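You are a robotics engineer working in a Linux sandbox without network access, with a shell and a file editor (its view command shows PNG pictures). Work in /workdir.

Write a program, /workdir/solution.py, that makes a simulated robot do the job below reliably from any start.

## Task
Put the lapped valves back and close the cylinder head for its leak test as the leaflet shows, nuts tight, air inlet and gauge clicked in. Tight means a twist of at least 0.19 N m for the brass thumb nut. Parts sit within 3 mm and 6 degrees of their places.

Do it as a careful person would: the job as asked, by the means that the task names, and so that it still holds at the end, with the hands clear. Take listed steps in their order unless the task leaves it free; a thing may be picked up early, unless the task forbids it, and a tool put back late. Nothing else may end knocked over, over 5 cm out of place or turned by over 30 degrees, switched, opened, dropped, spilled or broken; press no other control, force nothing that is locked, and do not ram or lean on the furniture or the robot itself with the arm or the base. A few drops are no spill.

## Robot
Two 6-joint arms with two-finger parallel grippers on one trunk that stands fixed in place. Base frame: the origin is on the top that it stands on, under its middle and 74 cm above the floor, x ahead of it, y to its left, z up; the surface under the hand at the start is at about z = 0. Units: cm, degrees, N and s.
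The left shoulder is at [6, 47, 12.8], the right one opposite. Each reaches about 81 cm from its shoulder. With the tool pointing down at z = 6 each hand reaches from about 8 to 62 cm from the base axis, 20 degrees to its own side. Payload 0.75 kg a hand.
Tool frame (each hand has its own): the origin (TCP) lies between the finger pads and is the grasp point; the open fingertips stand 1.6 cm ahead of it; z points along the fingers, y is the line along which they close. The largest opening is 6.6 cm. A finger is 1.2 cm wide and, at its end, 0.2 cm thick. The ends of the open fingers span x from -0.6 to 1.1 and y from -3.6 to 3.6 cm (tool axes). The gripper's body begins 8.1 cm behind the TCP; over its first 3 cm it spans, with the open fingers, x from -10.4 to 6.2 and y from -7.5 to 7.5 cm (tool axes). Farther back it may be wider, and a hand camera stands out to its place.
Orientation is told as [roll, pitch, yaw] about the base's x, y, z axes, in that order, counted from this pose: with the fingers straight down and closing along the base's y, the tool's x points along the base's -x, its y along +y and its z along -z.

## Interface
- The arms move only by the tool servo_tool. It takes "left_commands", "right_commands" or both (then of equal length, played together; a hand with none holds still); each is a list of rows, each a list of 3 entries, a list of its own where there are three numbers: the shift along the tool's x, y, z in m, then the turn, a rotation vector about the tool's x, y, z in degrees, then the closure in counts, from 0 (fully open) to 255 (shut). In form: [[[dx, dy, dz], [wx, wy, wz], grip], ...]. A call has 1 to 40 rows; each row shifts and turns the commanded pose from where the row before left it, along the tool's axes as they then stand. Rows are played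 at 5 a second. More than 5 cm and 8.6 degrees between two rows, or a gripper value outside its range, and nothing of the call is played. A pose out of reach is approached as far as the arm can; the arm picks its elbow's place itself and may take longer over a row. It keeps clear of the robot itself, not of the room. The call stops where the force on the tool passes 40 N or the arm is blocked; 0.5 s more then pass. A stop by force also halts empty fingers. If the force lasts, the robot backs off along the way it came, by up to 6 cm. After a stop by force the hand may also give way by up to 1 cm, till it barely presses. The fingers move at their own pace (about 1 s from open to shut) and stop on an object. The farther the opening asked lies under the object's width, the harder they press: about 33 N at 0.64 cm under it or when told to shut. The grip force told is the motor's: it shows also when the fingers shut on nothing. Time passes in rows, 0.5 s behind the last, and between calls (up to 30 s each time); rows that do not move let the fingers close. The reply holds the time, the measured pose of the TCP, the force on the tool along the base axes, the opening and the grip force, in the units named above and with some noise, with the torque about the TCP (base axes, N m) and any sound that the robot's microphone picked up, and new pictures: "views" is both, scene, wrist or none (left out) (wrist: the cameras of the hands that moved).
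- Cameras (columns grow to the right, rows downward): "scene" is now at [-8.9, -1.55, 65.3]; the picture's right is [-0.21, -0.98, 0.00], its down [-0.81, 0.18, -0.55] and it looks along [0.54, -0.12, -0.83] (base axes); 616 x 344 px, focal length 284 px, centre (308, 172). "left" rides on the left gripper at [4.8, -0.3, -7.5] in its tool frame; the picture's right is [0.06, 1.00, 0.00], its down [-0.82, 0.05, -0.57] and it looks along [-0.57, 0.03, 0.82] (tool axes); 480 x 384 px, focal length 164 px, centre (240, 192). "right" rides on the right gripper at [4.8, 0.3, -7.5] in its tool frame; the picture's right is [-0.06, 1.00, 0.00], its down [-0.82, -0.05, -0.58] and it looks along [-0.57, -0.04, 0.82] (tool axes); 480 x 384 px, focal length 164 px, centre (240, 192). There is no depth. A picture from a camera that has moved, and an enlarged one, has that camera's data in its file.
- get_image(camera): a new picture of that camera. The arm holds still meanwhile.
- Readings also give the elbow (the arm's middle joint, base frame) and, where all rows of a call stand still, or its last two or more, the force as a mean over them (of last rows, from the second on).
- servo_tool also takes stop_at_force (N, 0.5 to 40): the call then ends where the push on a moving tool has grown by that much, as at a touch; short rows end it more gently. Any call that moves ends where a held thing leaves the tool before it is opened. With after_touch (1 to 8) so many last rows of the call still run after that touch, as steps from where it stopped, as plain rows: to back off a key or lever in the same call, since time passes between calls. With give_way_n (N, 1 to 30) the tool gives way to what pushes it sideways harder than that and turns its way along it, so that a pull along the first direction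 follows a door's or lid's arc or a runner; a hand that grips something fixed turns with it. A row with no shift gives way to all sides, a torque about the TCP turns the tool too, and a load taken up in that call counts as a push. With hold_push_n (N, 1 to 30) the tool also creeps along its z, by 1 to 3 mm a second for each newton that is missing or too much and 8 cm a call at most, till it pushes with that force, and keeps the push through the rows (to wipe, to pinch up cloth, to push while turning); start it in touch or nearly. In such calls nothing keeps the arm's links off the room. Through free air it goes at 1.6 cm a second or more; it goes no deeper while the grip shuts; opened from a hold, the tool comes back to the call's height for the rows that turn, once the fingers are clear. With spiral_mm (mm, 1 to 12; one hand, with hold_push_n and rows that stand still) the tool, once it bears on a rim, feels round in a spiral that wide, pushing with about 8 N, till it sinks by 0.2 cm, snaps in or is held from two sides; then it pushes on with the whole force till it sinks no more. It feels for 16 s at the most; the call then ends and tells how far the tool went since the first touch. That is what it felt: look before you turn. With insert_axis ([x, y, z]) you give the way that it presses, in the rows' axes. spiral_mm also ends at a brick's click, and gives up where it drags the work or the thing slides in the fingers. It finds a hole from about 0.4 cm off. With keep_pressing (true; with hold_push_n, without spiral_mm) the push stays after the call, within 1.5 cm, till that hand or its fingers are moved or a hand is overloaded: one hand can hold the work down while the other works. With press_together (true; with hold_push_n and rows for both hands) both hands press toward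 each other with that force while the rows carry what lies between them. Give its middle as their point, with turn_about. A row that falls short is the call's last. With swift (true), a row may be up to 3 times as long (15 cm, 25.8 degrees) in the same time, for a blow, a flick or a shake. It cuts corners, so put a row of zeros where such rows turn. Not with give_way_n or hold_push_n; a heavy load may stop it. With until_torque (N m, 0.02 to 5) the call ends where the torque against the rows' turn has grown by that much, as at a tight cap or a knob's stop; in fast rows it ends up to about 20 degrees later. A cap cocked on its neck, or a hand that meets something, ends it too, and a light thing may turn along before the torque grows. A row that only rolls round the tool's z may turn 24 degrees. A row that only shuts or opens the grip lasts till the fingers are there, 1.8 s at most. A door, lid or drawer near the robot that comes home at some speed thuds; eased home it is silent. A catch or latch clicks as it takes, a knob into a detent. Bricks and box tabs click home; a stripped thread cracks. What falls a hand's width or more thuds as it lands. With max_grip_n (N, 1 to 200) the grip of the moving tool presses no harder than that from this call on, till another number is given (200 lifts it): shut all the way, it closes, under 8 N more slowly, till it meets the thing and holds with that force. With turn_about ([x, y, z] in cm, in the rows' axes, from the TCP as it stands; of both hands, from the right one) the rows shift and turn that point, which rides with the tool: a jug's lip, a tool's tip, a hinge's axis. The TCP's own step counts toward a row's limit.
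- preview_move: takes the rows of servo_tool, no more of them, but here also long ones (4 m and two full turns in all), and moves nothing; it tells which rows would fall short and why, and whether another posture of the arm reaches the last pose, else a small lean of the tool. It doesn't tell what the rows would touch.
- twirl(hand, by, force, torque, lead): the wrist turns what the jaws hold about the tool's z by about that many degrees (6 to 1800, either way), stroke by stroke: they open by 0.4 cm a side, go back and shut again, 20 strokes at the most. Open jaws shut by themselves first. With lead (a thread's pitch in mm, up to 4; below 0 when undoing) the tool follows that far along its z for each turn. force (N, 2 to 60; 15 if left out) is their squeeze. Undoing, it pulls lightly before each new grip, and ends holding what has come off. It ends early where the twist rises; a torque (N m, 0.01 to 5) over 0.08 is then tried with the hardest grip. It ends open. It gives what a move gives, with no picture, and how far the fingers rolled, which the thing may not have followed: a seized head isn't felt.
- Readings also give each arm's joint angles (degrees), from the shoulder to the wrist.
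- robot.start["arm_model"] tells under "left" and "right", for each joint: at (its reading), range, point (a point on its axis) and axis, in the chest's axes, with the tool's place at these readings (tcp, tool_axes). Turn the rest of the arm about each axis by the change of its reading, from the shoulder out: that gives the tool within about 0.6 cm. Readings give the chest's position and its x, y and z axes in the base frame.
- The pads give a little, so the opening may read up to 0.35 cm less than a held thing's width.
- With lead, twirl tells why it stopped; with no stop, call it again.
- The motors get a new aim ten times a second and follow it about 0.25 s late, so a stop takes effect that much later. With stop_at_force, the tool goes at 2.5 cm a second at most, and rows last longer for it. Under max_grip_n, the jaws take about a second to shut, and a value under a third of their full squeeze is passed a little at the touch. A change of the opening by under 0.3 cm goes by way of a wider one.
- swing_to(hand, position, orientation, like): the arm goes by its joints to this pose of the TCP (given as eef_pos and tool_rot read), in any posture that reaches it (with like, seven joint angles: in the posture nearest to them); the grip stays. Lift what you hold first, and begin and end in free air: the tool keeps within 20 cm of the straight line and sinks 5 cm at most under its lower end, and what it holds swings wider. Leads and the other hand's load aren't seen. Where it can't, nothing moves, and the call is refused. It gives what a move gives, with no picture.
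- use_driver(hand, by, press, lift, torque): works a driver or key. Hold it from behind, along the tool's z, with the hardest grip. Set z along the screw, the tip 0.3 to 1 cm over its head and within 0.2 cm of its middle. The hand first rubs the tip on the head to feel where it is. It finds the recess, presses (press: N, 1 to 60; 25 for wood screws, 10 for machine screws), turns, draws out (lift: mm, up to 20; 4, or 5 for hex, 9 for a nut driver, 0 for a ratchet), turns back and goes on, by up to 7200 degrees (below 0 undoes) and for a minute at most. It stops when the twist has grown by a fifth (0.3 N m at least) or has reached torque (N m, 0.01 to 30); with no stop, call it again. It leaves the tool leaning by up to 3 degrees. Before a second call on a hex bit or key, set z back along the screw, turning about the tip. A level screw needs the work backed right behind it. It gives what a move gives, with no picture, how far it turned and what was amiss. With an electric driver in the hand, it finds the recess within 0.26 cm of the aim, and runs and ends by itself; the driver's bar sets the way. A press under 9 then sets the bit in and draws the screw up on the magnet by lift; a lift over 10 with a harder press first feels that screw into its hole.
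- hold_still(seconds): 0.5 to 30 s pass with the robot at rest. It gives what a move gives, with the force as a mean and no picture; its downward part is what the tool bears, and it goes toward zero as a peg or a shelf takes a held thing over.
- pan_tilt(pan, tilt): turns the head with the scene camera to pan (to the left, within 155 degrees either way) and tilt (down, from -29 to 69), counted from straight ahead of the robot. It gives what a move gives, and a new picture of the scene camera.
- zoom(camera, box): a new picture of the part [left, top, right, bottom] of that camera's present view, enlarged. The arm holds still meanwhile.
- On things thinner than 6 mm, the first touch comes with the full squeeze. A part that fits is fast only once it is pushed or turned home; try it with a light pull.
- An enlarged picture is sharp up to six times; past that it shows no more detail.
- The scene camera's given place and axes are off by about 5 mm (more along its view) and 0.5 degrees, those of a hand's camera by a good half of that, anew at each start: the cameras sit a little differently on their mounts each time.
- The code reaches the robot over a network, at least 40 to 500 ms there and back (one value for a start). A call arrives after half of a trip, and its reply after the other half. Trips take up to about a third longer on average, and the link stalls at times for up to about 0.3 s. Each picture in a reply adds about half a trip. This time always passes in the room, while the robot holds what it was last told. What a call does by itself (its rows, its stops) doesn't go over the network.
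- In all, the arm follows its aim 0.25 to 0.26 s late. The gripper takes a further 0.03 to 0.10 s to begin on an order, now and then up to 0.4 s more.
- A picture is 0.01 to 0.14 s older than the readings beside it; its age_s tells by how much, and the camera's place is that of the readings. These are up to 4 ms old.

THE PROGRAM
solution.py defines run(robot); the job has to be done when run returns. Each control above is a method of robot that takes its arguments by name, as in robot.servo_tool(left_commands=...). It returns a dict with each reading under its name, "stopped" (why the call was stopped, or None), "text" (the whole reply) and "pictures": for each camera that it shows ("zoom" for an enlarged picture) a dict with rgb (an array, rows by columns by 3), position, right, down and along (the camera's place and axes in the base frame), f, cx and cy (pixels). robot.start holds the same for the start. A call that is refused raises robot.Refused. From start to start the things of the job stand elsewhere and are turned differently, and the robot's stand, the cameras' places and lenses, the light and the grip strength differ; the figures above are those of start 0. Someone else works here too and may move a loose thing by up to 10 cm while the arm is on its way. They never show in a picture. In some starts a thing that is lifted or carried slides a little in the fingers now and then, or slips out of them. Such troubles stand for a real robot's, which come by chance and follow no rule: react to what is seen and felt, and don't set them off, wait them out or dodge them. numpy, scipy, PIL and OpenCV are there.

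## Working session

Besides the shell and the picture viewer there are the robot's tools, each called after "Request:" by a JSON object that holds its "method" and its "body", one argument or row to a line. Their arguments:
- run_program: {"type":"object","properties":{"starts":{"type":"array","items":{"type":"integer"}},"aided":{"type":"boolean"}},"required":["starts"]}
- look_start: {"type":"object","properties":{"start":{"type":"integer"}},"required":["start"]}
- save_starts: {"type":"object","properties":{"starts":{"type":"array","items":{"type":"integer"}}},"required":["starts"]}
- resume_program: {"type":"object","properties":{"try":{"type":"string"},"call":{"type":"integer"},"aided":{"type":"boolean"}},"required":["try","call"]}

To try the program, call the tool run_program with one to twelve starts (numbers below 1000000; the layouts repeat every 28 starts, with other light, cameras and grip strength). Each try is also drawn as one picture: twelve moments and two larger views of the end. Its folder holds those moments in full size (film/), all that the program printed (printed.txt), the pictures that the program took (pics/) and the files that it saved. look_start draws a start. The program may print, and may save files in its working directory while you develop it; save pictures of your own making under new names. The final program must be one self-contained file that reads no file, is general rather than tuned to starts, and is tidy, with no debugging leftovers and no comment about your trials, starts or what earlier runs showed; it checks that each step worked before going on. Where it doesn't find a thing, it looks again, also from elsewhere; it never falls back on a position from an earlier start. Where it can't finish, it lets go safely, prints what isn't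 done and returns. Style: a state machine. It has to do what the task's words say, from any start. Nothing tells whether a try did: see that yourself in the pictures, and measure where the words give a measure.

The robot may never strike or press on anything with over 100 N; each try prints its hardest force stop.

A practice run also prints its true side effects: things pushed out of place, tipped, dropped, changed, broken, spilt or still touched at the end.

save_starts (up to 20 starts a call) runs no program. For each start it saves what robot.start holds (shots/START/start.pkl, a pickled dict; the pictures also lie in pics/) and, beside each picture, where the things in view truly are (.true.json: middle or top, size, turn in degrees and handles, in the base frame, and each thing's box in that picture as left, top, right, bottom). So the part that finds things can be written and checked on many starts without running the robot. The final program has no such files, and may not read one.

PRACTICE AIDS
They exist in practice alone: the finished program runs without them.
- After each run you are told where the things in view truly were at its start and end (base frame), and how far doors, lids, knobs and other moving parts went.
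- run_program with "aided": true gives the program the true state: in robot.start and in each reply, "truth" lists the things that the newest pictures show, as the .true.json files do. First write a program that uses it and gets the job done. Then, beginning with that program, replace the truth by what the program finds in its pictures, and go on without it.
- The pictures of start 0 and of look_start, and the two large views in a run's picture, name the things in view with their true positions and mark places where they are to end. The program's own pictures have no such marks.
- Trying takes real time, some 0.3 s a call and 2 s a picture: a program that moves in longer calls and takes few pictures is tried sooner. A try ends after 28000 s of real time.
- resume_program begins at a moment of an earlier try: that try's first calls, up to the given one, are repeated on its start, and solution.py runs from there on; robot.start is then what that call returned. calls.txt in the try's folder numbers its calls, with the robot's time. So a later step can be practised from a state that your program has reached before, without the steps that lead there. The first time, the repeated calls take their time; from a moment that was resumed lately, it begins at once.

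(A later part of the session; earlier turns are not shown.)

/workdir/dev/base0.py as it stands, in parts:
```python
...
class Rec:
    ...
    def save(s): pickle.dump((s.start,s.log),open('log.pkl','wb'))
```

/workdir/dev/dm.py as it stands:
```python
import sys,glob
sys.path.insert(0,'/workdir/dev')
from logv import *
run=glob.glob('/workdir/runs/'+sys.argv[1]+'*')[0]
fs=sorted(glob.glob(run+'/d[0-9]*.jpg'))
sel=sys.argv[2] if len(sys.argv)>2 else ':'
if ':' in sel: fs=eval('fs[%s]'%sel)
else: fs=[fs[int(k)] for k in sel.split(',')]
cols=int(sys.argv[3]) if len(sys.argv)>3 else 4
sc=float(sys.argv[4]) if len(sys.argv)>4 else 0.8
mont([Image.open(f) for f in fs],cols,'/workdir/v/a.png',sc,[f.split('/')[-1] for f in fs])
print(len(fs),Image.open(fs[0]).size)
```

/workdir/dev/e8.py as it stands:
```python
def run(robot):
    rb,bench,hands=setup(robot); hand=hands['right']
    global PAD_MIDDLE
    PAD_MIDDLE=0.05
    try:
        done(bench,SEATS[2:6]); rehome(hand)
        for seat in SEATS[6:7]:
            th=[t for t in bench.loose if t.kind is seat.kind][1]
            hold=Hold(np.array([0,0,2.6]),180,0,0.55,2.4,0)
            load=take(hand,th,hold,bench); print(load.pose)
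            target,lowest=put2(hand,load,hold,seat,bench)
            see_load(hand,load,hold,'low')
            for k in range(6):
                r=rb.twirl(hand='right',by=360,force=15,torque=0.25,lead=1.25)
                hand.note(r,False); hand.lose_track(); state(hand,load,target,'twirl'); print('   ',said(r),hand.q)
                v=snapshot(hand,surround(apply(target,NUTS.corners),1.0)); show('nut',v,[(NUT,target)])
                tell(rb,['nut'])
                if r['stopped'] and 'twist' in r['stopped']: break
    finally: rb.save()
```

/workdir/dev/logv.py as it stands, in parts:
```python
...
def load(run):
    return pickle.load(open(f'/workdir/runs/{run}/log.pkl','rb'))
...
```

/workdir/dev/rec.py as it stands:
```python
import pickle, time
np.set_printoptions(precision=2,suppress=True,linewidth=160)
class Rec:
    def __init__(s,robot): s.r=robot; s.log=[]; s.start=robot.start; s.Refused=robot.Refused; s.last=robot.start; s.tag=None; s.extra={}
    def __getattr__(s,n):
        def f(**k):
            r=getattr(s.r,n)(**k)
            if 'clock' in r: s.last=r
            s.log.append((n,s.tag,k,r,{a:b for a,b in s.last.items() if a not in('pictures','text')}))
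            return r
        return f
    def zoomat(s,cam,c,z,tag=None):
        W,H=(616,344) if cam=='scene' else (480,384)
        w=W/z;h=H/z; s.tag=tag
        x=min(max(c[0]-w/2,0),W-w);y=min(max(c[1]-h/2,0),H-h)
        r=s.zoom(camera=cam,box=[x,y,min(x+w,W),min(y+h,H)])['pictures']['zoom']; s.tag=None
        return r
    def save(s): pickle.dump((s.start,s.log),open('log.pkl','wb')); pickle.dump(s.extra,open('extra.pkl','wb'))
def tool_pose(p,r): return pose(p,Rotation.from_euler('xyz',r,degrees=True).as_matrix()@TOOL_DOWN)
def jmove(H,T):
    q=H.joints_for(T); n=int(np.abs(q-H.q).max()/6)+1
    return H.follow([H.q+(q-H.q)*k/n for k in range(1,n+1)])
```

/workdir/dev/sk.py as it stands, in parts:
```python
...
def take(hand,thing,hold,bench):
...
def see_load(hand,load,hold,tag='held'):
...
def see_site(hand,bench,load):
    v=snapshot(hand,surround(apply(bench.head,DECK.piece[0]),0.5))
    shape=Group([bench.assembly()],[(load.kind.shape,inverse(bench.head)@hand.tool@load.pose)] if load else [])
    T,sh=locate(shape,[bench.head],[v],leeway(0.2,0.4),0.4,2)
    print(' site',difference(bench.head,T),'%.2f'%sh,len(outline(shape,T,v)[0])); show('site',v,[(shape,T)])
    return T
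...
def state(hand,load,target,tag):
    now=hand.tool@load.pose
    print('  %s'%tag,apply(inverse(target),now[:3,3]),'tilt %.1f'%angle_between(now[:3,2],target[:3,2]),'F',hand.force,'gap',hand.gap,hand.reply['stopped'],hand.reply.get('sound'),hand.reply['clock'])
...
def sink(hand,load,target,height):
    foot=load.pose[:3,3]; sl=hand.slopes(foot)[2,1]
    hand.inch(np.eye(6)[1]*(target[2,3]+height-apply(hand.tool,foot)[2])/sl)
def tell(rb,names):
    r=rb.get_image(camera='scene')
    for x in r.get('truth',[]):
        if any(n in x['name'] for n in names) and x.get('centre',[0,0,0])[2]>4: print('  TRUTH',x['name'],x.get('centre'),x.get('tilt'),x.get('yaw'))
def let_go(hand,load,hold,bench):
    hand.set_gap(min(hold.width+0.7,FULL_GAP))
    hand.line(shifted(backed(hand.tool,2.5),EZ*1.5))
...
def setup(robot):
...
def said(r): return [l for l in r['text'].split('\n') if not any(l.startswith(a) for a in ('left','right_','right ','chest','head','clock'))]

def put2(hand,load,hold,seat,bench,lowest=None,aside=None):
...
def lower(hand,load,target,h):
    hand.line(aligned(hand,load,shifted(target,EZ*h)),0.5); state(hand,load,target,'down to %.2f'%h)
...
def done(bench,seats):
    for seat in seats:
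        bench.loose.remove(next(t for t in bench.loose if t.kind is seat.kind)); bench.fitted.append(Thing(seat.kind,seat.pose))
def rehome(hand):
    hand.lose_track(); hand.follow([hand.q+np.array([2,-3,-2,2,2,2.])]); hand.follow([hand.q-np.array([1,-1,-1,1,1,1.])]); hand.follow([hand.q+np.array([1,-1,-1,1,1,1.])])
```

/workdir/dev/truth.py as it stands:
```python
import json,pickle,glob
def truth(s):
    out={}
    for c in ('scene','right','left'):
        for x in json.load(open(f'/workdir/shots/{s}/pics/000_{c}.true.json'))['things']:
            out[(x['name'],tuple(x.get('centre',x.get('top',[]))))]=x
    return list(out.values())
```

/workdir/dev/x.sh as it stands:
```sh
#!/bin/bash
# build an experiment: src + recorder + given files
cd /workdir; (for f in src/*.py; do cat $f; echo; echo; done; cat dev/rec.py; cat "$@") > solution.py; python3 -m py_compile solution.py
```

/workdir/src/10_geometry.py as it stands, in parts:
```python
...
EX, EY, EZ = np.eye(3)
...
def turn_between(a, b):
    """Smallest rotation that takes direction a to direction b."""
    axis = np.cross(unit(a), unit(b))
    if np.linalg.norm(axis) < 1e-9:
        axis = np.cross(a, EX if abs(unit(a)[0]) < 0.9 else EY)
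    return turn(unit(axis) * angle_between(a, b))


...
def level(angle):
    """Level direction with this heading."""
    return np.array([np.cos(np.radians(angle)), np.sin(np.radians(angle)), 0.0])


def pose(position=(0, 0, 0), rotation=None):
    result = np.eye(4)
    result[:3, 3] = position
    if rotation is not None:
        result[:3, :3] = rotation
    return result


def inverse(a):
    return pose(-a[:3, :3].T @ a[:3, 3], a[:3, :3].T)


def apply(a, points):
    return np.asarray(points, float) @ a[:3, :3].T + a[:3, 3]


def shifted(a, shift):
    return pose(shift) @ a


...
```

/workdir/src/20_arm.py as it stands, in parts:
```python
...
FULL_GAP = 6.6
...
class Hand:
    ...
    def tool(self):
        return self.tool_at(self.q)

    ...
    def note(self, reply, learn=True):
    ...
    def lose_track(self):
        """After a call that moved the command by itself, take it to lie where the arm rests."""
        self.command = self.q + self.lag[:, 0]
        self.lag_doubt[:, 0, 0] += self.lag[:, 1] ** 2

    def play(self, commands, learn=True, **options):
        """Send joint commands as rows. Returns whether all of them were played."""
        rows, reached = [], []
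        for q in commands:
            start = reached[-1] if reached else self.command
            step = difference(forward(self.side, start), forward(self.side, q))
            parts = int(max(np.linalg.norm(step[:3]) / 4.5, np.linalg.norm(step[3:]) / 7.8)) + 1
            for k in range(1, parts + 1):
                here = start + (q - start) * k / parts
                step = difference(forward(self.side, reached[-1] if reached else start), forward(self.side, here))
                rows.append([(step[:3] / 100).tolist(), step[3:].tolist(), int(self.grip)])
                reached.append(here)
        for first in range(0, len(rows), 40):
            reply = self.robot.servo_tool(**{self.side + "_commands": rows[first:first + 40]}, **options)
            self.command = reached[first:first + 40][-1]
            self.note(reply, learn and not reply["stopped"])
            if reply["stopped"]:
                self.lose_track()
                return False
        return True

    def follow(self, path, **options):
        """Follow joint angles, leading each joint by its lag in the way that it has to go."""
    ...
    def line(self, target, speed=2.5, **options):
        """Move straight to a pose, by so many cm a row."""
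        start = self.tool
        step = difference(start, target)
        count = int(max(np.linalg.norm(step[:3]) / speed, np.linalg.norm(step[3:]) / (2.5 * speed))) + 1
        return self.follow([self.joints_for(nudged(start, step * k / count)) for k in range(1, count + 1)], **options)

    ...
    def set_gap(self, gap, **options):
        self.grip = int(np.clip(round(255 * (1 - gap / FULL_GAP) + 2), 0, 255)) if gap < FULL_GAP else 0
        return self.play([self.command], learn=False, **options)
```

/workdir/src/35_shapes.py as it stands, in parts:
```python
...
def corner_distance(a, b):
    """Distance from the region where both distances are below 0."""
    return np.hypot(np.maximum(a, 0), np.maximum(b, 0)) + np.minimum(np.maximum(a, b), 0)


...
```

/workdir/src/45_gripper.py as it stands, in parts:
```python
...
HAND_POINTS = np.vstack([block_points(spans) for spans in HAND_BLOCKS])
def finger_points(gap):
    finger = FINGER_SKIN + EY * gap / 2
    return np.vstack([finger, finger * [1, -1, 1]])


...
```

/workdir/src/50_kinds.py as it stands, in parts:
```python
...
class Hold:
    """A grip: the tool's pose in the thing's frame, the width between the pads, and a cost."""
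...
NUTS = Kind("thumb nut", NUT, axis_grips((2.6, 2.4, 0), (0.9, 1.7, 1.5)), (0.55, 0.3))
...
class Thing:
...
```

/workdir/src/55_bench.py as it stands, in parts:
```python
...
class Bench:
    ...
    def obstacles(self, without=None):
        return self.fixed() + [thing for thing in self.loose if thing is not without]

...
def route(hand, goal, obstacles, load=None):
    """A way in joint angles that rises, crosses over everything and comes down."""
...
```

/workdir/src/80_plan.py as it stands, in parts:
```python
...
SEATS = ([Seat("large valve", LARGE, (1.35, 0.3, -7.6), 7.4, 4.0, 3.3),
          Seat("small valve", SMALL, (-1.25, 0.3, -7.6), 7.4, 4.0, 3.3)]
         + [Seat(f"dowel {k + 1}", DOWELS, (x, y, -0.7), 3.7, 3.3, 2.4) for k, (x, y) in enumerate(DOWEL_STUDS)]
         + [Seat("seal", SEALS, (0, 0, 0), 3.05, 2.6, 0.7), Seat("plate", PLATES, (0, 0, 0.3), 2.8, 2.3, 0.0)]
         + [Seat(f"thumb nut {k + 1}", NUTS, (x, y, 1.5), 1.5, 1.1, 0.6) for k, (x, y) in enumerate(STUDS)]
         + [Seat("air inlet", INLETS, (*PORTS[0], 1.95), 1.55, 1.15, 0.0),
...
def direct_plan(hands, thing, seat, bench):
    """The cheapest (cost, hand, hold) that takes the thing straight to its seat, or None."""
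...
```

```bash
cd /workdir/dev; cat > m11.py <<'EOF'
from lib import *
import re
from scipy.optimize import minimize
o=pickle.load(open('../runs/020_start0/probe.pkl','rb'))
P=np.vstack([finger_points(6.6),HAND_POINTS]); nf=len(finger_points(6.6))
D=[];M=[]
for az,z,lean,roll,Ts,t in o:
    m=re.findall(r'row (\d): ([^;]*); short by ([\d.]+) cm',t)
    if m and m[0][0]=='3' and 'body' in m[0][1]:
        T=shifted(Ts[2],level(az)*float(m[0][2]))
        (M if lean=='mast' else D).append((az,z,lean,roll,apply(T,P)))
def prof(p,R1,h1,R2,h2):
    r=np.hypot(p[:,0]-6,p[:,1]+47); return np.minimum(corner_distance(r-R1,p[:,2]-h1),corner_distance(r-R2,p[:,2]-h2))
f=lambda x:np.array([prof(d[4],*x).min() for d in D])
best=min((minimize(lambda x:(np.abs(f(x))).sum(),x0,method='Nelder-Mead') for x0 in ([10.5,8,5,16],[11,7,4,15],[10,9,3,14])),key=lambda r:r.fun)
print(best.x,best.fun/len(D)); e=f(best.x)
import collections
g=collections.defaultdict(list)
for d,x in zip(D,e): g[d[:3]].append('%.1f%s'%(x,'f' if prof(d[4],*best.x).argmin()<nf else 'h'))
for k,v in g.items(): print(k,' '.join(v))
print([round(np.hypot(d[4][:,0],d[4][:,1]).min(),1) for d in M])
EOF
python3 m11.py; python3 - <<'EOF'
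import sys; sys.path.insert(0,'/workdir/dev')
from truth import truth
import numpy as np
names=('valve','dowel','rubber seal','test plate','thumb nut','inlet','gauge')
for s in range(28):
    o=[]
    for x in truth(s):
        if any(n in x['name'] for n in names) and 'block' not in x['name']:
            c=x['centre']; r=np.hypot(c[0]-6,c[1]+47); m=np.hypot(c[0],c[1])
            if r<18.5 or m<14: o.append('%s r%.1f m%.1f t%d'%(x['name'].split()[-1],r,m,x['tilt']))
    print(s,o)
EOF
```

```text
[11.08  7.5   5.47 12.4 ] 0.44909070000961065
(10, 2, 0) 1.1f 0.5f 0.2f -0.7f -0.6f -0.4f -0.2f -0.4f 0.2f -0.0f 0.8f
(10, 2, 25) 0.8h 0.3h 0.1h -0.6h -0.2h -0.1h -0.3h -0.5h 0.4h -0.6h 1.2h
(10, 2, 45) -1.1h -1.0h
(55, 2, 0) -0.1f 0.1f -0.0f -0.0f -0.0f -0.4f -1.0f -0.3f 0.2f 0.4f 1.2f -0.1f 0.0f -0.0f -0.0f -0.0f -0.4f -1.0f -0.4f 0.2f 0.4f 1.4f
(55, 2, 25) 1.2h -0.6h 0.1h -0.1h -0.5h -0.1h 0.1h -0.6h 0.3h 0.1h -0.0h
(55, 2, 45) -1.4h -0.9h -0.7h -1.6h
(95, 2, 0) 1.2f 0.5f -0.0f -0.6f -0.9f -0.3f -0.0f -0.2f 0.1f 0.0f -0.0f
(95, 2, 25) -0.2h 0.2h -0.3h -1.2h -0.2h -0.0h -0.3h -0.3h 0.4h -0.6h 1.2h
(95, 2, 45) -1.2h -1.0h -1.2h
(55, 2, -20) -0.2f 0.2f 0.5f -0.1f 0.5f -0.1f -1.2f -0.3f 0.3f 0.8f 1.2f
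(55, 8, 0) -0.3f -0.2f 0.3f 0.5f 0.5f 0.1f -0.7f 0.1f 0.3f 0.6f 1.0f
(55, 8, -20) -0.4f -0.0f 0.2f 0.2f 0.7f 0.4f -0.3f 0.2f 0.2f 0.7f 0.7f
(55, 14, 0) -0.0f -0.0f -0.0f -0.0f -0.0f -0.0f 0.0f
(55, 14, -20) 1.0f 1.2f 0.9f 0.5f
[np.float64(1.6), np.float64(2.5), np.float64(3.4), np.float64(2.6), np.float64(2.9), np.float64(4.0), np.float64(0.9), np.float64(2.0), np.float64(3.5), np.float64(2.3), np.float64(2.9), np.float64(2.4), np.float64(3.4), np.float64(1.6), np.float64(1.8), np.float64(2.8), np.float64(2.9), np.float64(2.5), np.float64(3.5), np.float64(1.4), np.float64(1.4), np.float64(3.7)]
0 ['nut r16.2 m31.6 t0', 'nut r12.9 m38.8 t0']
1 ['gauge r15.1 m46.0 t0']
2 ['valve r47.4 m13.9 t82', 'inlet r17.0 m45.3 t0']
3 []
4 ['nut r18.2 m51.9 t0']
5 []
6 ['valve r45.1 m12.7 t83', 'nut r14.2 m34.7 t0']
7 ['nut r45.7 m13.3 t0']
8 ['gauge r48.9 m11.5 t0']
9 ['valve r44.8 m10.5 t83', 'dowel r54.3 m14.0 t0', 'nut r16.9 m33.6 t0', 'inlet r14.0 m43.1 t0']
10 ['valve r47.6 m11.5 t82', 'inlet r17.8 m42.3 t0']
11 ['nut r17.7 m30.3 t0']
12 ['inlet r38.8 m11.2 t0']
13 ['valve r53.9 m9.9 t83', 'nut r12.1 m36.6 t90']
14 ['nut r18.1 m29.3 t0']
15 []
16 ['valve r42.7 m13.9 t82']
17 ['valve r44.1 m12.2 t83']
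18 []
19 ['nut r14.4 m38.9 t0']
20 []
21 ['valve r54.2 m11.1 t82', 'valve r39.0 m12.9 t83', 'nut r17.0 m35.3 t0']
22 ['dowel r44.5 m10.1 t0', 'nut r14.1 m33.3 t0']
23 ['inlet r15.1 m34.8 t0']
24 ['gauge r15.1 m32.4 t90']
25 ['inlet r12.7 m34.9 t0']
26 []
27 []
```

```bash
cd /workdir
python3 - <<'EOF'
p='src/20_arm.py'; s=open(p).read()
s=s.replace('''            self.note(reply, learn and not reply["stopped"])
            if reply["stopped"]:
''','''            cut_short = reply["stopped"] or "out of reach" in reply["text"]
            self.note(reply, learn and not cut_short)
            if cut_short:
''')
open(p,'w').write(s)
EOF
python3 - <<'EOF'
p='/workdir/dev/e8.py'; s=open(p).read()
s=s.replace("seat.kind][1]","seat.kind][3]").replace("Hold(np.array([0,0,2.6]),180,","Hold(np.array([0,0,2.6]),60,")
s=s.replace("            target,lowest=put2","            if hand.gap<1: return\n            target,lowest=put2")
open(p,'w').write(s)
EOF
dev/x.sh dev/sk.py dev/e8.py
```

```text
(no output)
```

Request:
{"method": "resume_program", "body": {
  "try": "017_start0",
  "call": 85,
  "aided": true
}}

```text
start 0: the program ran to its end; ended at 118 s after 10 calls; force stops 0; side effects: none; picture: runs/021_start0/film.png
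truly, at the start (base frame, cm): large lapped valve middle [8.8, -13.3, 0.7], turned -26.0 degrees; small lapped valve middle [13.6, -4.0, 0.6], turned -72.0 degrees; hollow dowel middle [14.8, -15.7, 1.0], turned 46.0 degrees; hollow dowel middle [31.6, -24.6, 1.0], turned 115.0 degrees; red rubber seal middle [37.5, 8.8, 1.4], turned -70.0 degrees; blue test plate middle [44.9, -36.4, 1.4], turned 127.0 degrees; brass thumb nut middle [7.1, -30.8, 1.6], turned -78.0 degrees; brass thumb nut middle [13.3, -36.4, 1.6], turned 76.0 degrees; brass thumb nut middle [49.3, -14.9, 1.6], turned -113.0 degrees; brass thumb nut middle [39.7, -21.3, 1.6], turned -100.0 degrees; yellow air inlet middle [37.0, -26.7, 2.2], turned 5.0 degrees; pressure gauge middle [19.7, -21.6, 2.5], turned 121.0 degrees; long reflector middle [36.5, 39.4, 1.0], turned -90.0 degrees; nut board middle [27.3, -34.6, 0.9], turned -90.0 degrees; orange indicator bulb middle [30.5, 27.0, 2.9], turned -90.0 degrees; black lamp surround middle [46.5, 46.0, 0.7], turned -90.0 degrees
truly, at the end (base frame, cm): large lapped valve middle [8.8, -13.3, 0.7], turned -26.0 degrees; small lapped valve middle [13.6, -4.0, 0.6], turned -72.0 degrees; red rubber seal middle [28.5, -14.1, 10.4], turned -90.0 degrees; blue test plate middle [28.5, -14.1, 11.9], turned -90.0 degrees; brass thumb nut middle [7.1, -30.8, 1.6], turned -78.0 degrees; brass thumb nut middle [13.3, -36.4, 1.6], turned 76.0 degrees; brass thumb nut middle [49.3, -14.9, 1.6], turned -113.0 degrees; yellow air inlet middle [37.0, -26.7, 2.2], turned 5.0 degrees; pressure gauge middle [19.7, -21.6, 2.5], turned 121.0 degrees; nut board middle [27.3, -34.6, 0.9], turned -90.0 degrees; leak test leaflet middle [63.9, -17.3, 13.3], turned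 -92.0 degrees; worn brown roller middle [41.3, -48.6, 1.6], turned -180.0 degrees; white roller middle [32.3, -48.6, 1.6], turned -180.0 degrees; seal rest middle [37.6, 7.8, 0.6], turned -70.0 degrees; valve block middle [24.8, 6.5, 1.6], turned -90.0 degrees; worn brown roller middle [41.3, -53.0, 1.6], turned -180.0 degrees
 look [ 0.07 -0.   -0.02] [-0.25 -0.18  0.  ] 0.56
 look2 [ 0.06 -0.06 -0.01] [-1.04 -0.9   0.  ] 0.28
 at [0.16 0.04 0.11] [ 0.19 -0.11 -0.18]
 gap 0.00 of 2.40 26.2 [-1.8 -1.4  2.9]
[[-0.86  0.5  -0.    0.23]
 [ 0.5   0.86 -0.    0.  ]
 [ 0.   -0.   -1.    3.57]
 [ 0.    0.    0.    1.  ]]
```

```bash
cd /workdir; head -20 runs/021*/printed.txt | cut -c1-400; python3 dev/dm.py 021 : 4 0.8
```

```text
 look [ 0.07 -0.   -0.02] [-0.25 -0.18  0.  ] 0.56
 look2 [ 0.06 -0.06 -0.01] [-1.04 -0.9   0.  ] 0.28
 at [0.16 0.04 0.11] [ 0.19 -0.11 -0.18]
 gap 0.00 of 2.40 26.2 [-1.8 -1.4  2.9]
[[-0.86  0.5  -0.    0.23]
 [ 0.5   0.86 -0.    0.  ]
 [ 0.   -0.   -1.    3.57]
 [ 0.    0.    0.    1.  ]]
2 (480, 384)
```

View /workdir/v/a.png

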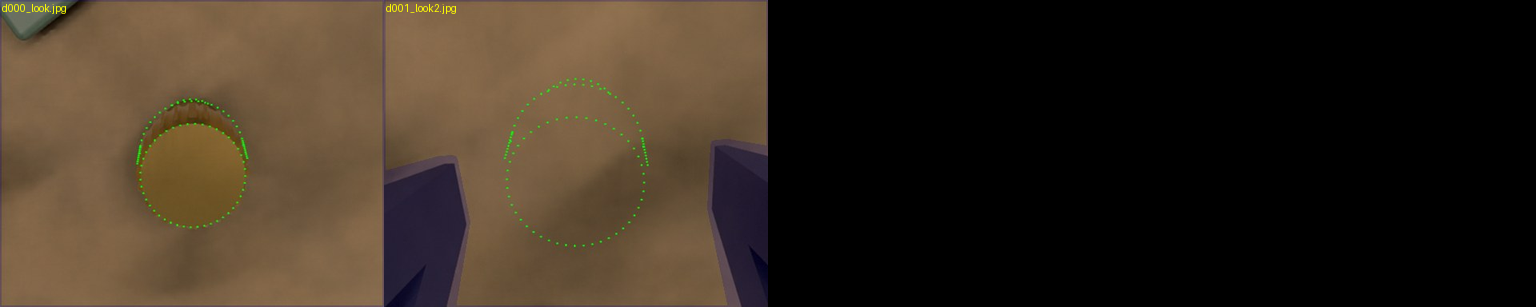

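```bash
cd /workdir; python3 - <<'EOF'
p='/workdir/dev/e8.py'; s=open(p).read()
s=s.replace("            if hand.gap<1: return\n","""            if hand.gap<1:
                hand.set_gap(4); th=[t for t in bench.loose if t.kind is seat.kind][2]
                load=take(hand,th,hold,bench); print(load.pose)
            if hand.gap<1: return
""")
open(p,'w').write(s)
EOF
dev/x.sh dev/sk.py dev/e8.py
```

```text
(no output)
```

Request:
{"method": "resume_program", "body": {
  "try": "017_start0",
  "call": 85,
  "aided": true
}}

```text
start 0: the program ran to its end; ended at 574 s after 49 calls; force stops 0; side effects: lt nut2 is still touched; lt plate is still touched; picture: runs/022_start0/film.png
truly, at the start (base frame, cm): large lapped valve middle [8.8, -13.3, 0.7], turned -26.0 degrees; small lapped valve middle [13.6, -4.0, 0.6], turned -72.0 degrees; hollow dowel middle [14.8, -15.7, 1.0], turned 46.0 degrees; hollow dowel middle [31.6, -24.6, 1.0], turned 115.0 degrees; red rubber seal middle [37.5, 8.8, 1.4], turned -70.0 degrees; blue test plate middle [44.9, -36.4, 1.4], turned 127.0 degrees; brass thumb nut middle [7.1, -30.8, 1.6], turned -78.0 degrees; brass thumb nut middle [13.3, -36.4, 1.6], turned 76.0 degrees; brass thumb nut middle [49.3, -14.9, 1.6], turned -113.0 degrees; brass thumb nut middle [39.7, -21.3, 1.6], turned -100.0 degrees; yellow air inlet middle [37.0, -26.7, 2.2], turned 5.0 degrees; pressure gauge middle [19.7, -21.6, 2.5], turned 121.0 degrees; long reflector middle [36.5, 39.4, 1.0], turned -90.0 degrees; nut board middle [27.3, -34.6, 0.9], turned -90.0 degrees; orange indicator bulb middle [30.5, 27.0, 2.9], turned -90.0 degrees; black lamp surround middle [46.5, 46.0, 0.7], turned -90.0 degrees
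truly, at the end (base frame, cm): large lapped valve middle [8.8, -13.3, 0.7], turned -26.0 degrees; small lapped valve middle [13.6, -4.0, 0.6], turned -72.0 degrees; hollow dowel middle [25.6, -18.0, 10.5], turned -61.0 degrees; red rubber seal middle [28.5, -14.0, 10.3], turned -90.0 degrees; blue test plate middle [28.5, -13.9, 11.9], turned -91.0 degrees; brass thumb nut middle [7.1, -30.8, 1.6], turned -78.0 degrees; brass thumb nut middle [13.3, -36.4, 1.6], turned 76.0 degrees; brass thumb nut middle [25.6, -18.1, 13.8], turned -104.0 degrees; brass thumb nut middle [45.8, -28.5, 1.6], turned -179.0 degrees; yellow air inlet middle [37.0, -26.7, 2.2], turned 5.0 degrees; pressure gauge middle [19.7, -21.6, 2.5], turned 121.0 degrees; nut board middle [27.3, -34.6, 0.9], turned -90.0 degrees; valve block middle [24.8, 6.5, 1.6], turned -90.0 degrees; seal rest middle [37.6, 7.8, 0.6], turned -70.0 degrees; new blue roller middle [23.3, -48.6, 1.6], turned -180.0 degrees; long reflector middle [36.5, 39.4, 1.0], turned -90.0 degrees
 look [ 0.07  0.02 -0.01] [-0.23 -0.13  0.  ] 0.58
 look2 [-0.01 -0.11  0.01] [-0.24 -0.13  0.  ] 0.13
 at [ 0.1  -0.02 -0.05] [-0.13 -0.05 -0.06]
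 gap 0.02 of 2.40 25.5 [2.5 2.7 3.2]
[[-0.87  0.5   0.    0.17]
 [ 0.5   0.87 -0.    0.01]
 [-0.   -0.   -1.    3.46]
 [ 0.    0.    0.    1.  ]]
 look [ 0.02  0.03 -0.  ] [-0.07 -0.29 -0.  ] 0.59
 look2 [0.01 0.   0.01] [ 0.06 -0.16  0.  ] 0.55
 at [-0.07 -0.08  0.  ] [-0.07 -0.17 -0.03]
 gap 2.26 of 2.40 33.3 [5.3 2.4 6. ]
[[-0.87  0.5   0.   -0.02]
 [ 0.5   0.87 -0.    0.  ]
 [-0.    0.   -1.    3.52]
 [ 0.    0.    0.    1.  ]]
 held [-0.13 -0.01 -0.02] [0.21 0.06 0.  ] 0.53 gap 2.26
 site [-0.04  0.02 -0.09 -0.04 -0.14 -0.18] 0.62 238
  trim [-0.02 -0.03  1.1 ] tilt 0.1 F [ 2.3  3.4 -0.5] gap 2.26 None None 139.8
  sunk [ 0.13 -0.03  0.77] tilt 0.4 F [-2.9 -4.6  0. ] gap 2.26 None None 140.6
 low [-0.01  0.    0.01] [-0.08 -0.64 -0.  ] 0.48 gap 2.26
  twirl [ 0.04 -0.45 -0.22] tilt 2.4 F [ 0.1 -0.2  2.5] gap 6.61 None None 206.3
    ['fingers rolled: 172.0', 'strokes: 4'] [ 54.65   1.53 103.8   -0.88  78.4  173.14]
  TRUTH brass thumb nut [25.6, -18.1, 14.0] 0 137.0
  twirl [ 0.1  -0.54 -0.03] tilt 3.0 F [-0.4 -1.1  1.6] gap 6.6 None None 271.5
    ['fingers rolled: 50.0', 'strokes: 2'] [ 53.97   1.57 103.38  -0.15  79.05 175.11]
  TRUTH brass thumb nut [25.6, -18.1, 14.0] 0 89.0
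  twirl [-1.79 -0.09 -0.15] tilt 5.4 F [-10.5  -2.6   9.3] gap 6.38 None None 341.5
    ['fingers rolled: 50.0', 'strokes: 3'] [ 56.25   2.08 103.14   1.05  81.08 157.09]
  TRUTH brass thumb nut [25.6, -18.1, 14.0] 0 36.0
  twirl [-1.79 -0.32 -0.64] tilt 5.5 F [-14.3  -7.3  11.2] gap 6.31 None None 426.3
    ['fingers rolled: 295.0', 'strokes: 4'] [ 55.79   1.95 104.28   1.51  80.12 144.23]
  TRUTH brass thumb nut [25.6, -18.1, 13.9] 0 114.0
  twirl [-1.08 -1.23 -0.67] tilt 4.9 F [-15.3 -17.5  12.8] gap 6.2 None None 507.9
    ['fingers rolled: 132.0', 'strokes: 3'] [ 54.34   1.27 105.15   1.05  80.08 107.56]
  TRUTH brass thumb nut [25.6, -18.1, 13.8] 0 -65.0
  twirl [-0.07 -0.26 -1.05] tilt 4.4 F [-3.3 -2.7  3.5] gap 2.32 the grip shut on nothing None 574.0
    ['fingers rolled: 42.0', 'strokes: 3', 'stopped: the grip shut on nothing'] [ 53.55   2.86 103.86   1.25  78.06 176.4 ]
  TRUTH brass thumb nut [25.6, -18.1, 13.8] 0 -104.0
```

```bash
cd /workdir; head -32 runs/022*/printed.txt | tail -20 | cut -c1-400; python3 dev/dm.py 022 2: 4 0.8
```

```text
[[-0.87  0.5   0.   -0.02]
 [ 0.5   0.87 -0.    0.  ]
 [-0.    0.   -1.    3.52]
 [ 0.    0.    0.    1.  ]]
 held [-0.13 -0.01 -0.02] [0.21 0.06 0.  ] 0.53 gap 2.26
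 site [-0.04  0.02 -0.09 -0.04 -0.14 -0.18] 0.62 238
  trim [-0.02 -0.03  1.1 ] tilt 0.1 F [ 2.3  3.4 -0.5] gap 2.26 None None 139.8
  sunk [ 0.13 -0.03  0.77] tilt 0.4 F [-2.9 -4.6  0. ] gap 2.26 None None 140.6
 low [-0.01  0.    0.01] [-0.08 -0.64 -0.  ] 0.48 gap 2.26
  twirl [ 0.04 -0.45 -0.22] tilt 2.4 F [ 0.1 -0.2  2.5] gap 6.61 None None 206.3
    ['fingers rolled: 172.0', 'strokes: 4'] [ 54.65   1.53 103.8   -0.88  78.4  173.14]
  TRUTH brass thumb nut [25.6, -18.1, 14.0] 0 137.0
  twirl [ 0.1  -0.54 -0.03] tilt 3.0 F [-0.4 -1.1  1.6] gap 6.6 None None 271.5
    ['fingers rolled: 50.0', 'strokes: 2'] [ 53.97   1.57 103.38  -0.15  79.05 175.11]
  TRUTH brass thumb nut [25.6, -18.1, 14.0] 0 89.0
  twirl [-1.79 -0.09 -0.15] tilt 5.4 F [-10.5  -2.6   9.3] gap 6.38 None None 341.5
    ['fingers rolled: 50.0', 'strokes: 3'] [ 56.25   2.08 103.14   1.05  81.08 157.09]
  TRUTH brass thumb nut [25.6, -18.1, 14.0] 0 36.0
  twirl [-1.79 -0.32 -0.64] tilt 5.5 F [-14.3  -7.3  11.2] gap 6.31 None None 426.3
    ['fingers rolled: 295.0', 'strokes: 4'] [ 55.79   1.95 104.28   1.51  80.12 144.23]
11 (480, 384)
```

View /workdir/v/a.png

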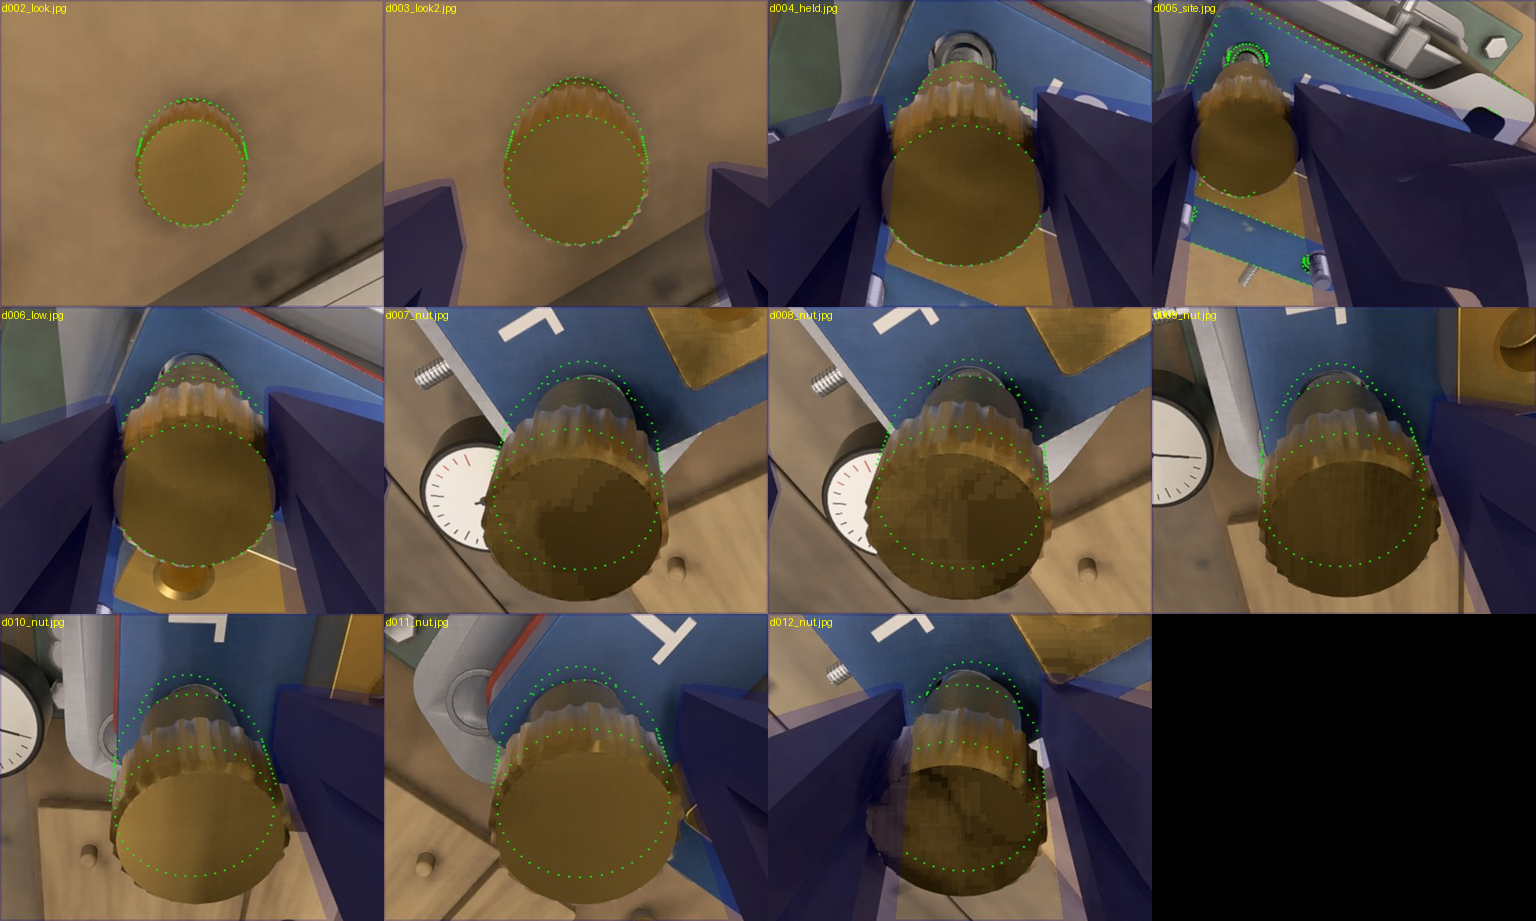

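```bash
cd /workdir
grep -n -B3 -m1 twirl runs/022_start0/calls.txt
cat > dev/e10.py <<'EOF'
def counts(gap): return int(np.clip(round(255*(1-gap/FULL_GAP)+2),0,255))
def run(robot):
    rb,bench,hands=setup(robot); hand=hands['right']
    hand.grip=255; hand.command=hand.q+np.array([0,0.0,-0.45,0,0,0])
    target=bench.head@SEATS[6].pose
    def roll(angle,grip,pre=None,**k):
        n=int(abs(angle)/23.9)+1
        rows=([[[0,0,0],[0,0,0],pre]] if pre is not None else [])+[[[0,0,0],[0,0,angle/n],grip]]*n
        t=hand.reply['clock']; r=rb.servo_tool(right_commands=rows,**k); hand.note(r,False); hand.grip=grip
        if r['stopped']: hand.command=hand.q.copy()
        else: hand.command[5]+=angle
        print(' roll %d'%angle,'q5 %.1f'%hand.q[5],'tip',apply(inverse(target),apply(hand.tool,[0,0,1.6])),'F',hand.force,'T',r['right_torque'],'gap',hand.gap,r['right_grip_force'],'%.1fs'%(r['clock']-t),said(r))
        return r
    def nut():
        r=rb.get_image(camera='right')
        print('   ',[(x['centre'],x['yaw']) for x in r['truth'] if 'thumb' in x['name'] and x['centre'][2]>10])
    try:
        nut()
        roll(160-hand.q[5],255); nut()
        for k in range(9):
            roll(-160-hand.command[5],counts(3.0),counts(3.0),swift=bool(k%2))
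            if k==0:
                hand.line(pose(target[:3,3]+EZ*(2.35+1.6),turn_between(hand.tool[:3,2],-EZ)@hand.tool[:3,:3]))
            r=roll(160-hand.command[5],counts(2.0),counts(2.0),until_torque=0.15); nut()
            if r['stopped']: break
        for k in range(5):
            r=roll(4,counts(2.0) if k<3 else 255); nut()
    finally: rb.save()
EOF
dev/x.sh dev/sk.py dev/e10.py
```

```text
114-114 139.8 s servo_tool
115-115 140.6 s servo_tool
116-116 140.7 s zoom
117:117 206.3 s twirl
```

Request:
{"method": "resume_program", "body": {
  "try": "022_start0",
  "call": 115,
  "aided": true
}}

```text
start 0: the program ran to its end; ended at 207 s after 36 calls; force stops 0; side effects: lt nut2 is still touched; picture: runs/023_start0/film.png
truly, at the start (base frame, cm): large lapped valve middle [8.8, -13.3, 0.7], turned -26.0 degrees; small lapped valve middle [13.6, -4.0, 0.6], turned -72.0 degrees; hollow dowel middle [14.8, -15.7, 1.0], turned 46.0 degrees; hollow dowel middle [31.6, -24.6, 1.0], turned 115.0 degrees; red rubber seal middle [37.5, 8.8, 1.4], turned -70.0 degrees; blue test plate middle [44.9, -36.4, 1.4], turned 127.0 degrees; brass thumb nut middle [7.1, -30.8, 1.6], turned -78.0 degrees; brass thumb nut middle [13.3, -36.4, 1.6], turned 76.0 degrees; brass thumb nut middle [49.3, -14.9, 1.6], turned -113.0 degrees; brass thumb nut middle [39.7, -21.3, 1.6], turned -100.0 degrees; yellow air inlet middle [37.0, -26.7, 2.2], turned 5.0 degrees; pressure gauge middle [19.7, -21.6, 2.5], turned 121.0 degrees; long reflector middle [36.5, 39.4, 1.0], turned -90.0 degrees; nut board middle [27.3, -34.6, 0.9], turned -90.0 degrees; orange indicator bulb middle [30.5, 27.0, 2.9], turned -90.0 degrees; black lamp surround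 middle [46.5, 46.0, 0.7], turned -90.0 degrees
truly, at the end (base frame, cm): large lapped valve middle [8.8, -13.3, 0.7], turned -26.0 degrees; small lapped valve middle [13.6, -4.0, 0.6], turned -72.0 degrees; red rubber seal middle [28.5, -14.1, 10.4], turned -90.0 degrees; blue test plate middle [28.5, -14.1, 11.9], turned -90.0 degrees; brass thumb nut middle [7.1, -30.8, 1.6], turned -78.0 degrees; brass thumb nut middle [13.3, -36.4, 1.6], turned 76.0 degrees; brass thumb nut middle [25.6, -18.1, 13.3], turned -66.0 degrees; brass thumb nut middle [45.8, -28.5, 1.6], turned -179.0 degrees; yellow air inlet middle [37.0, -26.7, 2.2], turned 5.0 degrees; pressure gauge middle [19.7, -21.6, 2.5], turned 121.0 degrees; nut board middle [27.3, -34.6, 0.9], turned -90.0 degrees; valve block middle [24.8, 6.5, 1.6], turned -90.0 degrees; seal rest middle [37.6, 7.8, 0.6], turned -70.0 degrees; long reflector middle [36.5, 39.4, 1.0], turned -90.0 degrees; new blue roller middle [23.3, -48.6, 1.6], turned -180.0 degrees; white roller middle [32.3, -48.6, 1.6], turned -180.0 degrees
[-0.06  0.01  2.47] F [1.7 1.2 2.9] T [-0.09, 0.18, -0.02] gap 2.92 0.1 3.8s []
 roll 320 q5 159.1 tip [ 0.04 -0.01  2.21] F [ 6.4  8.4 -0.9] T [-0.11, -0.13, 0.04] gap 2.27 15.7 5.0s []
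    [([25.6, -18.1, 13.9], -143.0)]
 roll -320 q5 -159.5 tip [-0.04 -0.2   2.35] F [ 0.2 -0.4 -2. ] T [-0.06, 0.08, -0.02] gap 2.99 0.1 3.8s []
 roll 320 q5 159.4 tip [-0.   -0.19  2.33] F [ 1.4  1.4 -1.7] T [0.11, -0.31, 0.12] gap 2.29 18.8 5.0s []
    [([25.6, -18.1, 13.8], -104.0)]
 roll -320 q5 -159.3 tip [-0.08 -0.17  2.37] F [ 2.8  4.2 -1.5] T [-0.12, 0.18, -0.02] gap 2.98 0.1 3.8s []
 roll 320 q5 159.8 tip [ 0.06 -0.07  2.32] F [ 4.   5.6 -0.1] T [0.03, 0.05, 0.05] gap 2.27 15.1 5.1s []
    [([25.6, -18.1, 13.7], -58.0)]
 roll -320 q5 -159.5 tip [-0.13 -0.16  2.41] F [ 2.2  3.3 -1.7] T [-0.03, -0.13, 0.05] gap 2.97 0.1 3.9s []
 roll 320 q5 159.3 tip [ 0.02 -0.1   2.36] F [ 0.3  2.4 -0.5] T [0.08, -0.13, 0.03] gap 2.26 14.4 3.8s []
    [([25.6, -18.1, 13.6], -22.0)]
 roll -320 q5 -159.6 tip [-0.02 -0.15  2.37] F [ 2.3  3.2 -0.9] T [-0.09, 0.04, 0.01] gap 2.96 0.1 3.7s []
 roll 320 q5 159.5 tip [ 0.01 -0.1   2.34] F [1.5 2.4 0. ] T [0.19, -0.17, 0.05] gap 2.29 19.1 5.0s []
    [([25.6, -18.1, 13.4], 17.0)]
 roll -320 q5 -159.4 tip [-0.03 -0.14  2.36] F [ 3.2  5.7 -0.8] T [-0.06, 0.0, 0.02] gap 2.98 0.1 3.9s []
 roll 320 q5 159.6 tip [ 0.01 -0.1   2.36] F [2.  1.5 0.8] T [0.13, -0.13, 0.02] gap 2.25 15.4 4.6s []
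    [([25.6, -18.1, 13.3], 64.0)]
 roll -320 q5 -159.6 tip [-0.06 -0.14  2.39] F [ 1.3  2.5 -1. ] T [-0.02, 0.07, -0.01] gap 2.97 0.0 3.8s []
 roll 320 q5 -13.3 tip [ 0.   -0.11  2.4 ] F [0.2 2.7 2.1] T [-0.27, 0.13, -0.17] gap 2.25 17.8 3.2s ['stopped in row 8 (right hand): the torque grew by the amount asked; the commanded pose is now the measured one']
    [([25.6, -18.1, 13.3], -62.0)]
 roll 4 q5 -12.0 tip [-0.01 -0.11  2.4 ] F [ 0.2 -1.7  0.4] T [0.15, 0.01, 0.22] gap 2.25 17.9 0.9s []
    [([25.6, -18.1, 13.3], -62.0)]
 roll 4 q5 -8.1 tip [-0.01 -0.11  2.39] F [-0.5 -0.9  0.5] T [0.23, -0.09, 0.31] gap 2.25 17.8 0.8s []
    [([25.6, -18.1, 13.3], -62.0)]
 roll 4 q5 -4.2 tip [-0.04 -0.13  2.39] F [1.  1.3 2. ] T [0.22, -0.1, 0.3] gap 2.28 18.8 0.9s []
    [([25.6, -18.1, 13.3], -63.0)]
 roll 4 q5 -0.7 tip [-0.05 -0.13  2.39] F [-0.9 -2.9  0.8] T [0.07, -0.07, 0.35] gap 2.26 32.0 1.3s []
    [([25.6, -18.1, 13.3], -66.0)]
 roll 4 q5 3.3 tip [-0.07 -0.21  2.4 ] F [-1.7 -3.6  1.2] T [0.28, -0.07, 0.37] gap 2.27 32.4 0.9s []
    [([25.6, -18.1, 13.3], -66.0)]
```

```bash
cd /workdir; cat runs/023*/printed.txt | cut -c1-330
```

```text
    [([25.6, -18.1, 14.0], -51.0)]
 roll 130 q5 159.2 tip [0.08 0.12 2.52] F [1.3 2.3 0.6] T [-0.12, 0.05, 0.01] gap 2.24 33.2 2.0s []
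    [([25.6, -18.1, 14.0], 179.0)]
 roll -320 q5 -159.5 tip [-0.06  0.01  2.47] F [1.7 1.2 2.9] T [-0.09, 0.18, -0.02] gap 2.92 0.1 3.8s []
 roll 320 q5 159.1 tip [ 0.04 -0.01  2.21] F [ 6.4  8.4 -0.9] T [-0.11, -0.13, 0.04] gap 2.27 15.7 5.0s []
    [([25.6, -18.1, 13.9], -143.0)]
 roll -320 q5 -159.5 tip [-0.04 -0.2   2.35] F [ 0.2 -0.4 -2. ] T [-0.06, 0.08, -0.02] gap 2.99 0.1 3.8s []
 roll 320 q5 159.4 tip [-0.   -0.19  2.33] F [ 1.4  1.4 -1.7] T [0.11, -0.31, 0.12] gap 2.29 18.8 5.0s []
    [([25.6, -18.1, 13.8], -104.0)]
 roll -320 q5 -159.3 tip [-0.08 -0.17  2.37] F [ 2.8  4.2 -1.5] T [-0.12, 0.18, -0.02] gap 2.98 0.1 3.8s []
 roll 320 q5 159.8 tip [ 0.06 -0.07  2.32] F [ 4.   5.6 -0.1] T [0.03, 0.05, 0.05] gap 2.27 15.1 5.1s []
    [([25.6, -18.1, 13.7], -58.0)]
 roll -320 q5 -159.5 tip [-0.13 -0.16  2.41] F [ 2.2  3.3 -1.7] T [-0.03, -0.13, 0.05] gap 2.97 0.1 3.9s []
 roll 320 q5 159.3 tip [ 0.02 -0.1   2.36] F [ 0.3  2.4 -0.5] T [0.08, -0.13, 0.03] gap 2.26 14.4 3.8s []
    [([25.6, -18.1, 13.6], -22.0)]
 roll -320 q5 -159.6 tip [-0.02 -0.15  2.37] F [ 2.3  3.2 -0.9] T [-0.09, 0.04, 0.01] gap 2.96 0.1 3.7s []
 roll 320 q5 159.5 tip [ 0.01 -0.1   2.34] F [1.5 2.4 0. ] T [0.19, -0.17, 0.05] gap 2.29 19.1 5.0s []
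    [([25.6, -18.1, 13.4], 17.0)]
 roll -320 q5 -159.4 tip [-0.03 -0.14  2.36] F [ 3.2  5.7 -0.8] T [-0.06, 0.0, 0.02] gap 2.98 0.1 3.9s []
 roll 320 q5 159.6 tip [ 0.01 -0.1   2.36] F [2.  1.5 0.8] T [0.13, -0.13, 0.02] gap 2.25 15.4 4.6s []
    [([25.6, -18.1, 13.3], 64.0)]
 roll -320 q5 -159.6 tip [-0.06 -0.14  2.39] F [ 1.3  2.5 -1. ] T [-0.02, 0.07, -0.01] gap 2.97 0.0 3.8s []
 roll 320 q5 -13.3 tip [ 0.   -0.11  2.4 ] F [0.2 2.7 2.1] T [-0.27, 0.13, -0.17] gap 2.25 17.8 3.2s ['stopped in row 8 (right hand): the torque grew by the amount asked; the commanded pose is now the measured one']
    [([25.6, -18.1, 13.3], -62.0)]
 roll 4 q5 -12.0 tip [-0.01 -0.11  2.4 ] F [ 0.2 -1.7  0.4] T [0.15, 0.01, 0.22] gap 2.25 17.9 0.9s []
    [([25.6, -18.1, 13.3], -62.0)]
 roll 4 q5 -8.1 tip [-0.01 -0.11  2.39] F [-0.5 -0.9  0.5] T [0.23, -0.09, 0.31] gap 2.25 17.8 0.8s []
    [([25.6, -18.1, 13.3], -62.0)]
 roll 4 q5 -4.2 tip [-0.04 -0.13  2.39] F [1.  1.3 2. ] T [0.22, -0.1, 0.3] gap 2.28 18.8 0.9s []
    [([25.6, -18.1, 13.3], -63.0)]
 roll 4 q5 -0.7 tip [-0.05 -0.13  2.39] F [-0.9 -2.9  0.8] T [0.07, -0.07, 0.35] gap 2.26 32.0 1.3s []
    [([25.6, -18.1, 13.3], -66.0)]
 roll 4 q5 3.3 tip [-0.07 -0.21  2.4 ] F [-1.7 -3.6  1.2] T [0.28, -0.07, 0.37] gap 2.27 32.4 0.9s []
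    [([25.6, -18.1, 13.3], -66.0)]
```

```bash
cd /workdir
tail -2 runs/023_start0/calls.txt
cat > dev/e11.py <<'EOF'
def run(robot):
    rb,bench,hands=setup(robot); hand=hands['right']
    try:
        done(bench,SEATS[2:6]); bench.fitted.append(Thing(NUTS,SEATS[6].pose))
        bench.loose=[t for t in bench.loose if t.kind is not NUTS or t.pose[0,3]<20]
        hand.lose_track(); hand.set_gap(3.5); hand.line(shifted(hand.tool,EZ*4)); rehome(hand)
        for seat in SEATS[10:]:
            th=next(t for t in bench.loose if t.kind is seat.kind)
            cost,hand,hold=direct_plan([hand],th,seat,bench); print(seat.name,np.array(hold.style[0]),hold.style[1:],hand.reply['clock'])
            load=take(hand,th,hold,bench)
            if hand.gap<1: return
            target,lowest=put2(hand,load,hold,seat,bench)
            for h in (0.3,0.0,-0.3,-0.6,-0.9,-1.2):
                lower(hand,load,target,h); print('    ',said(hand.reply))
                if 'click' in hand.reply['text']: break
            see_load(hand,load,hold,'low')
            for k in range(3):
                sink(hand,load,target,apply(hand.tool,load.pose[:3,3])[2]-target[2,3]+0.25); state(hand,load,target,'pull'); print('    ',said(hand.reply))
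            let_go(hand,load,hold,bench)
            bench.fitted.append(Thing(seat.kind,seat.pose))
            see_site(hand,bench,None)
        hand.follow(route(hand,np.array([0,-20,90,0,100,0.]),bench.obstacles()))
        tell(rb,['inlet','gauge','plate'])
    finally: rb.save()
EOF
dev/x.sh dev/sk.py dev/e11.py
```

```text
150 206.6 s servo_tool
151 206.7 s get_image
```

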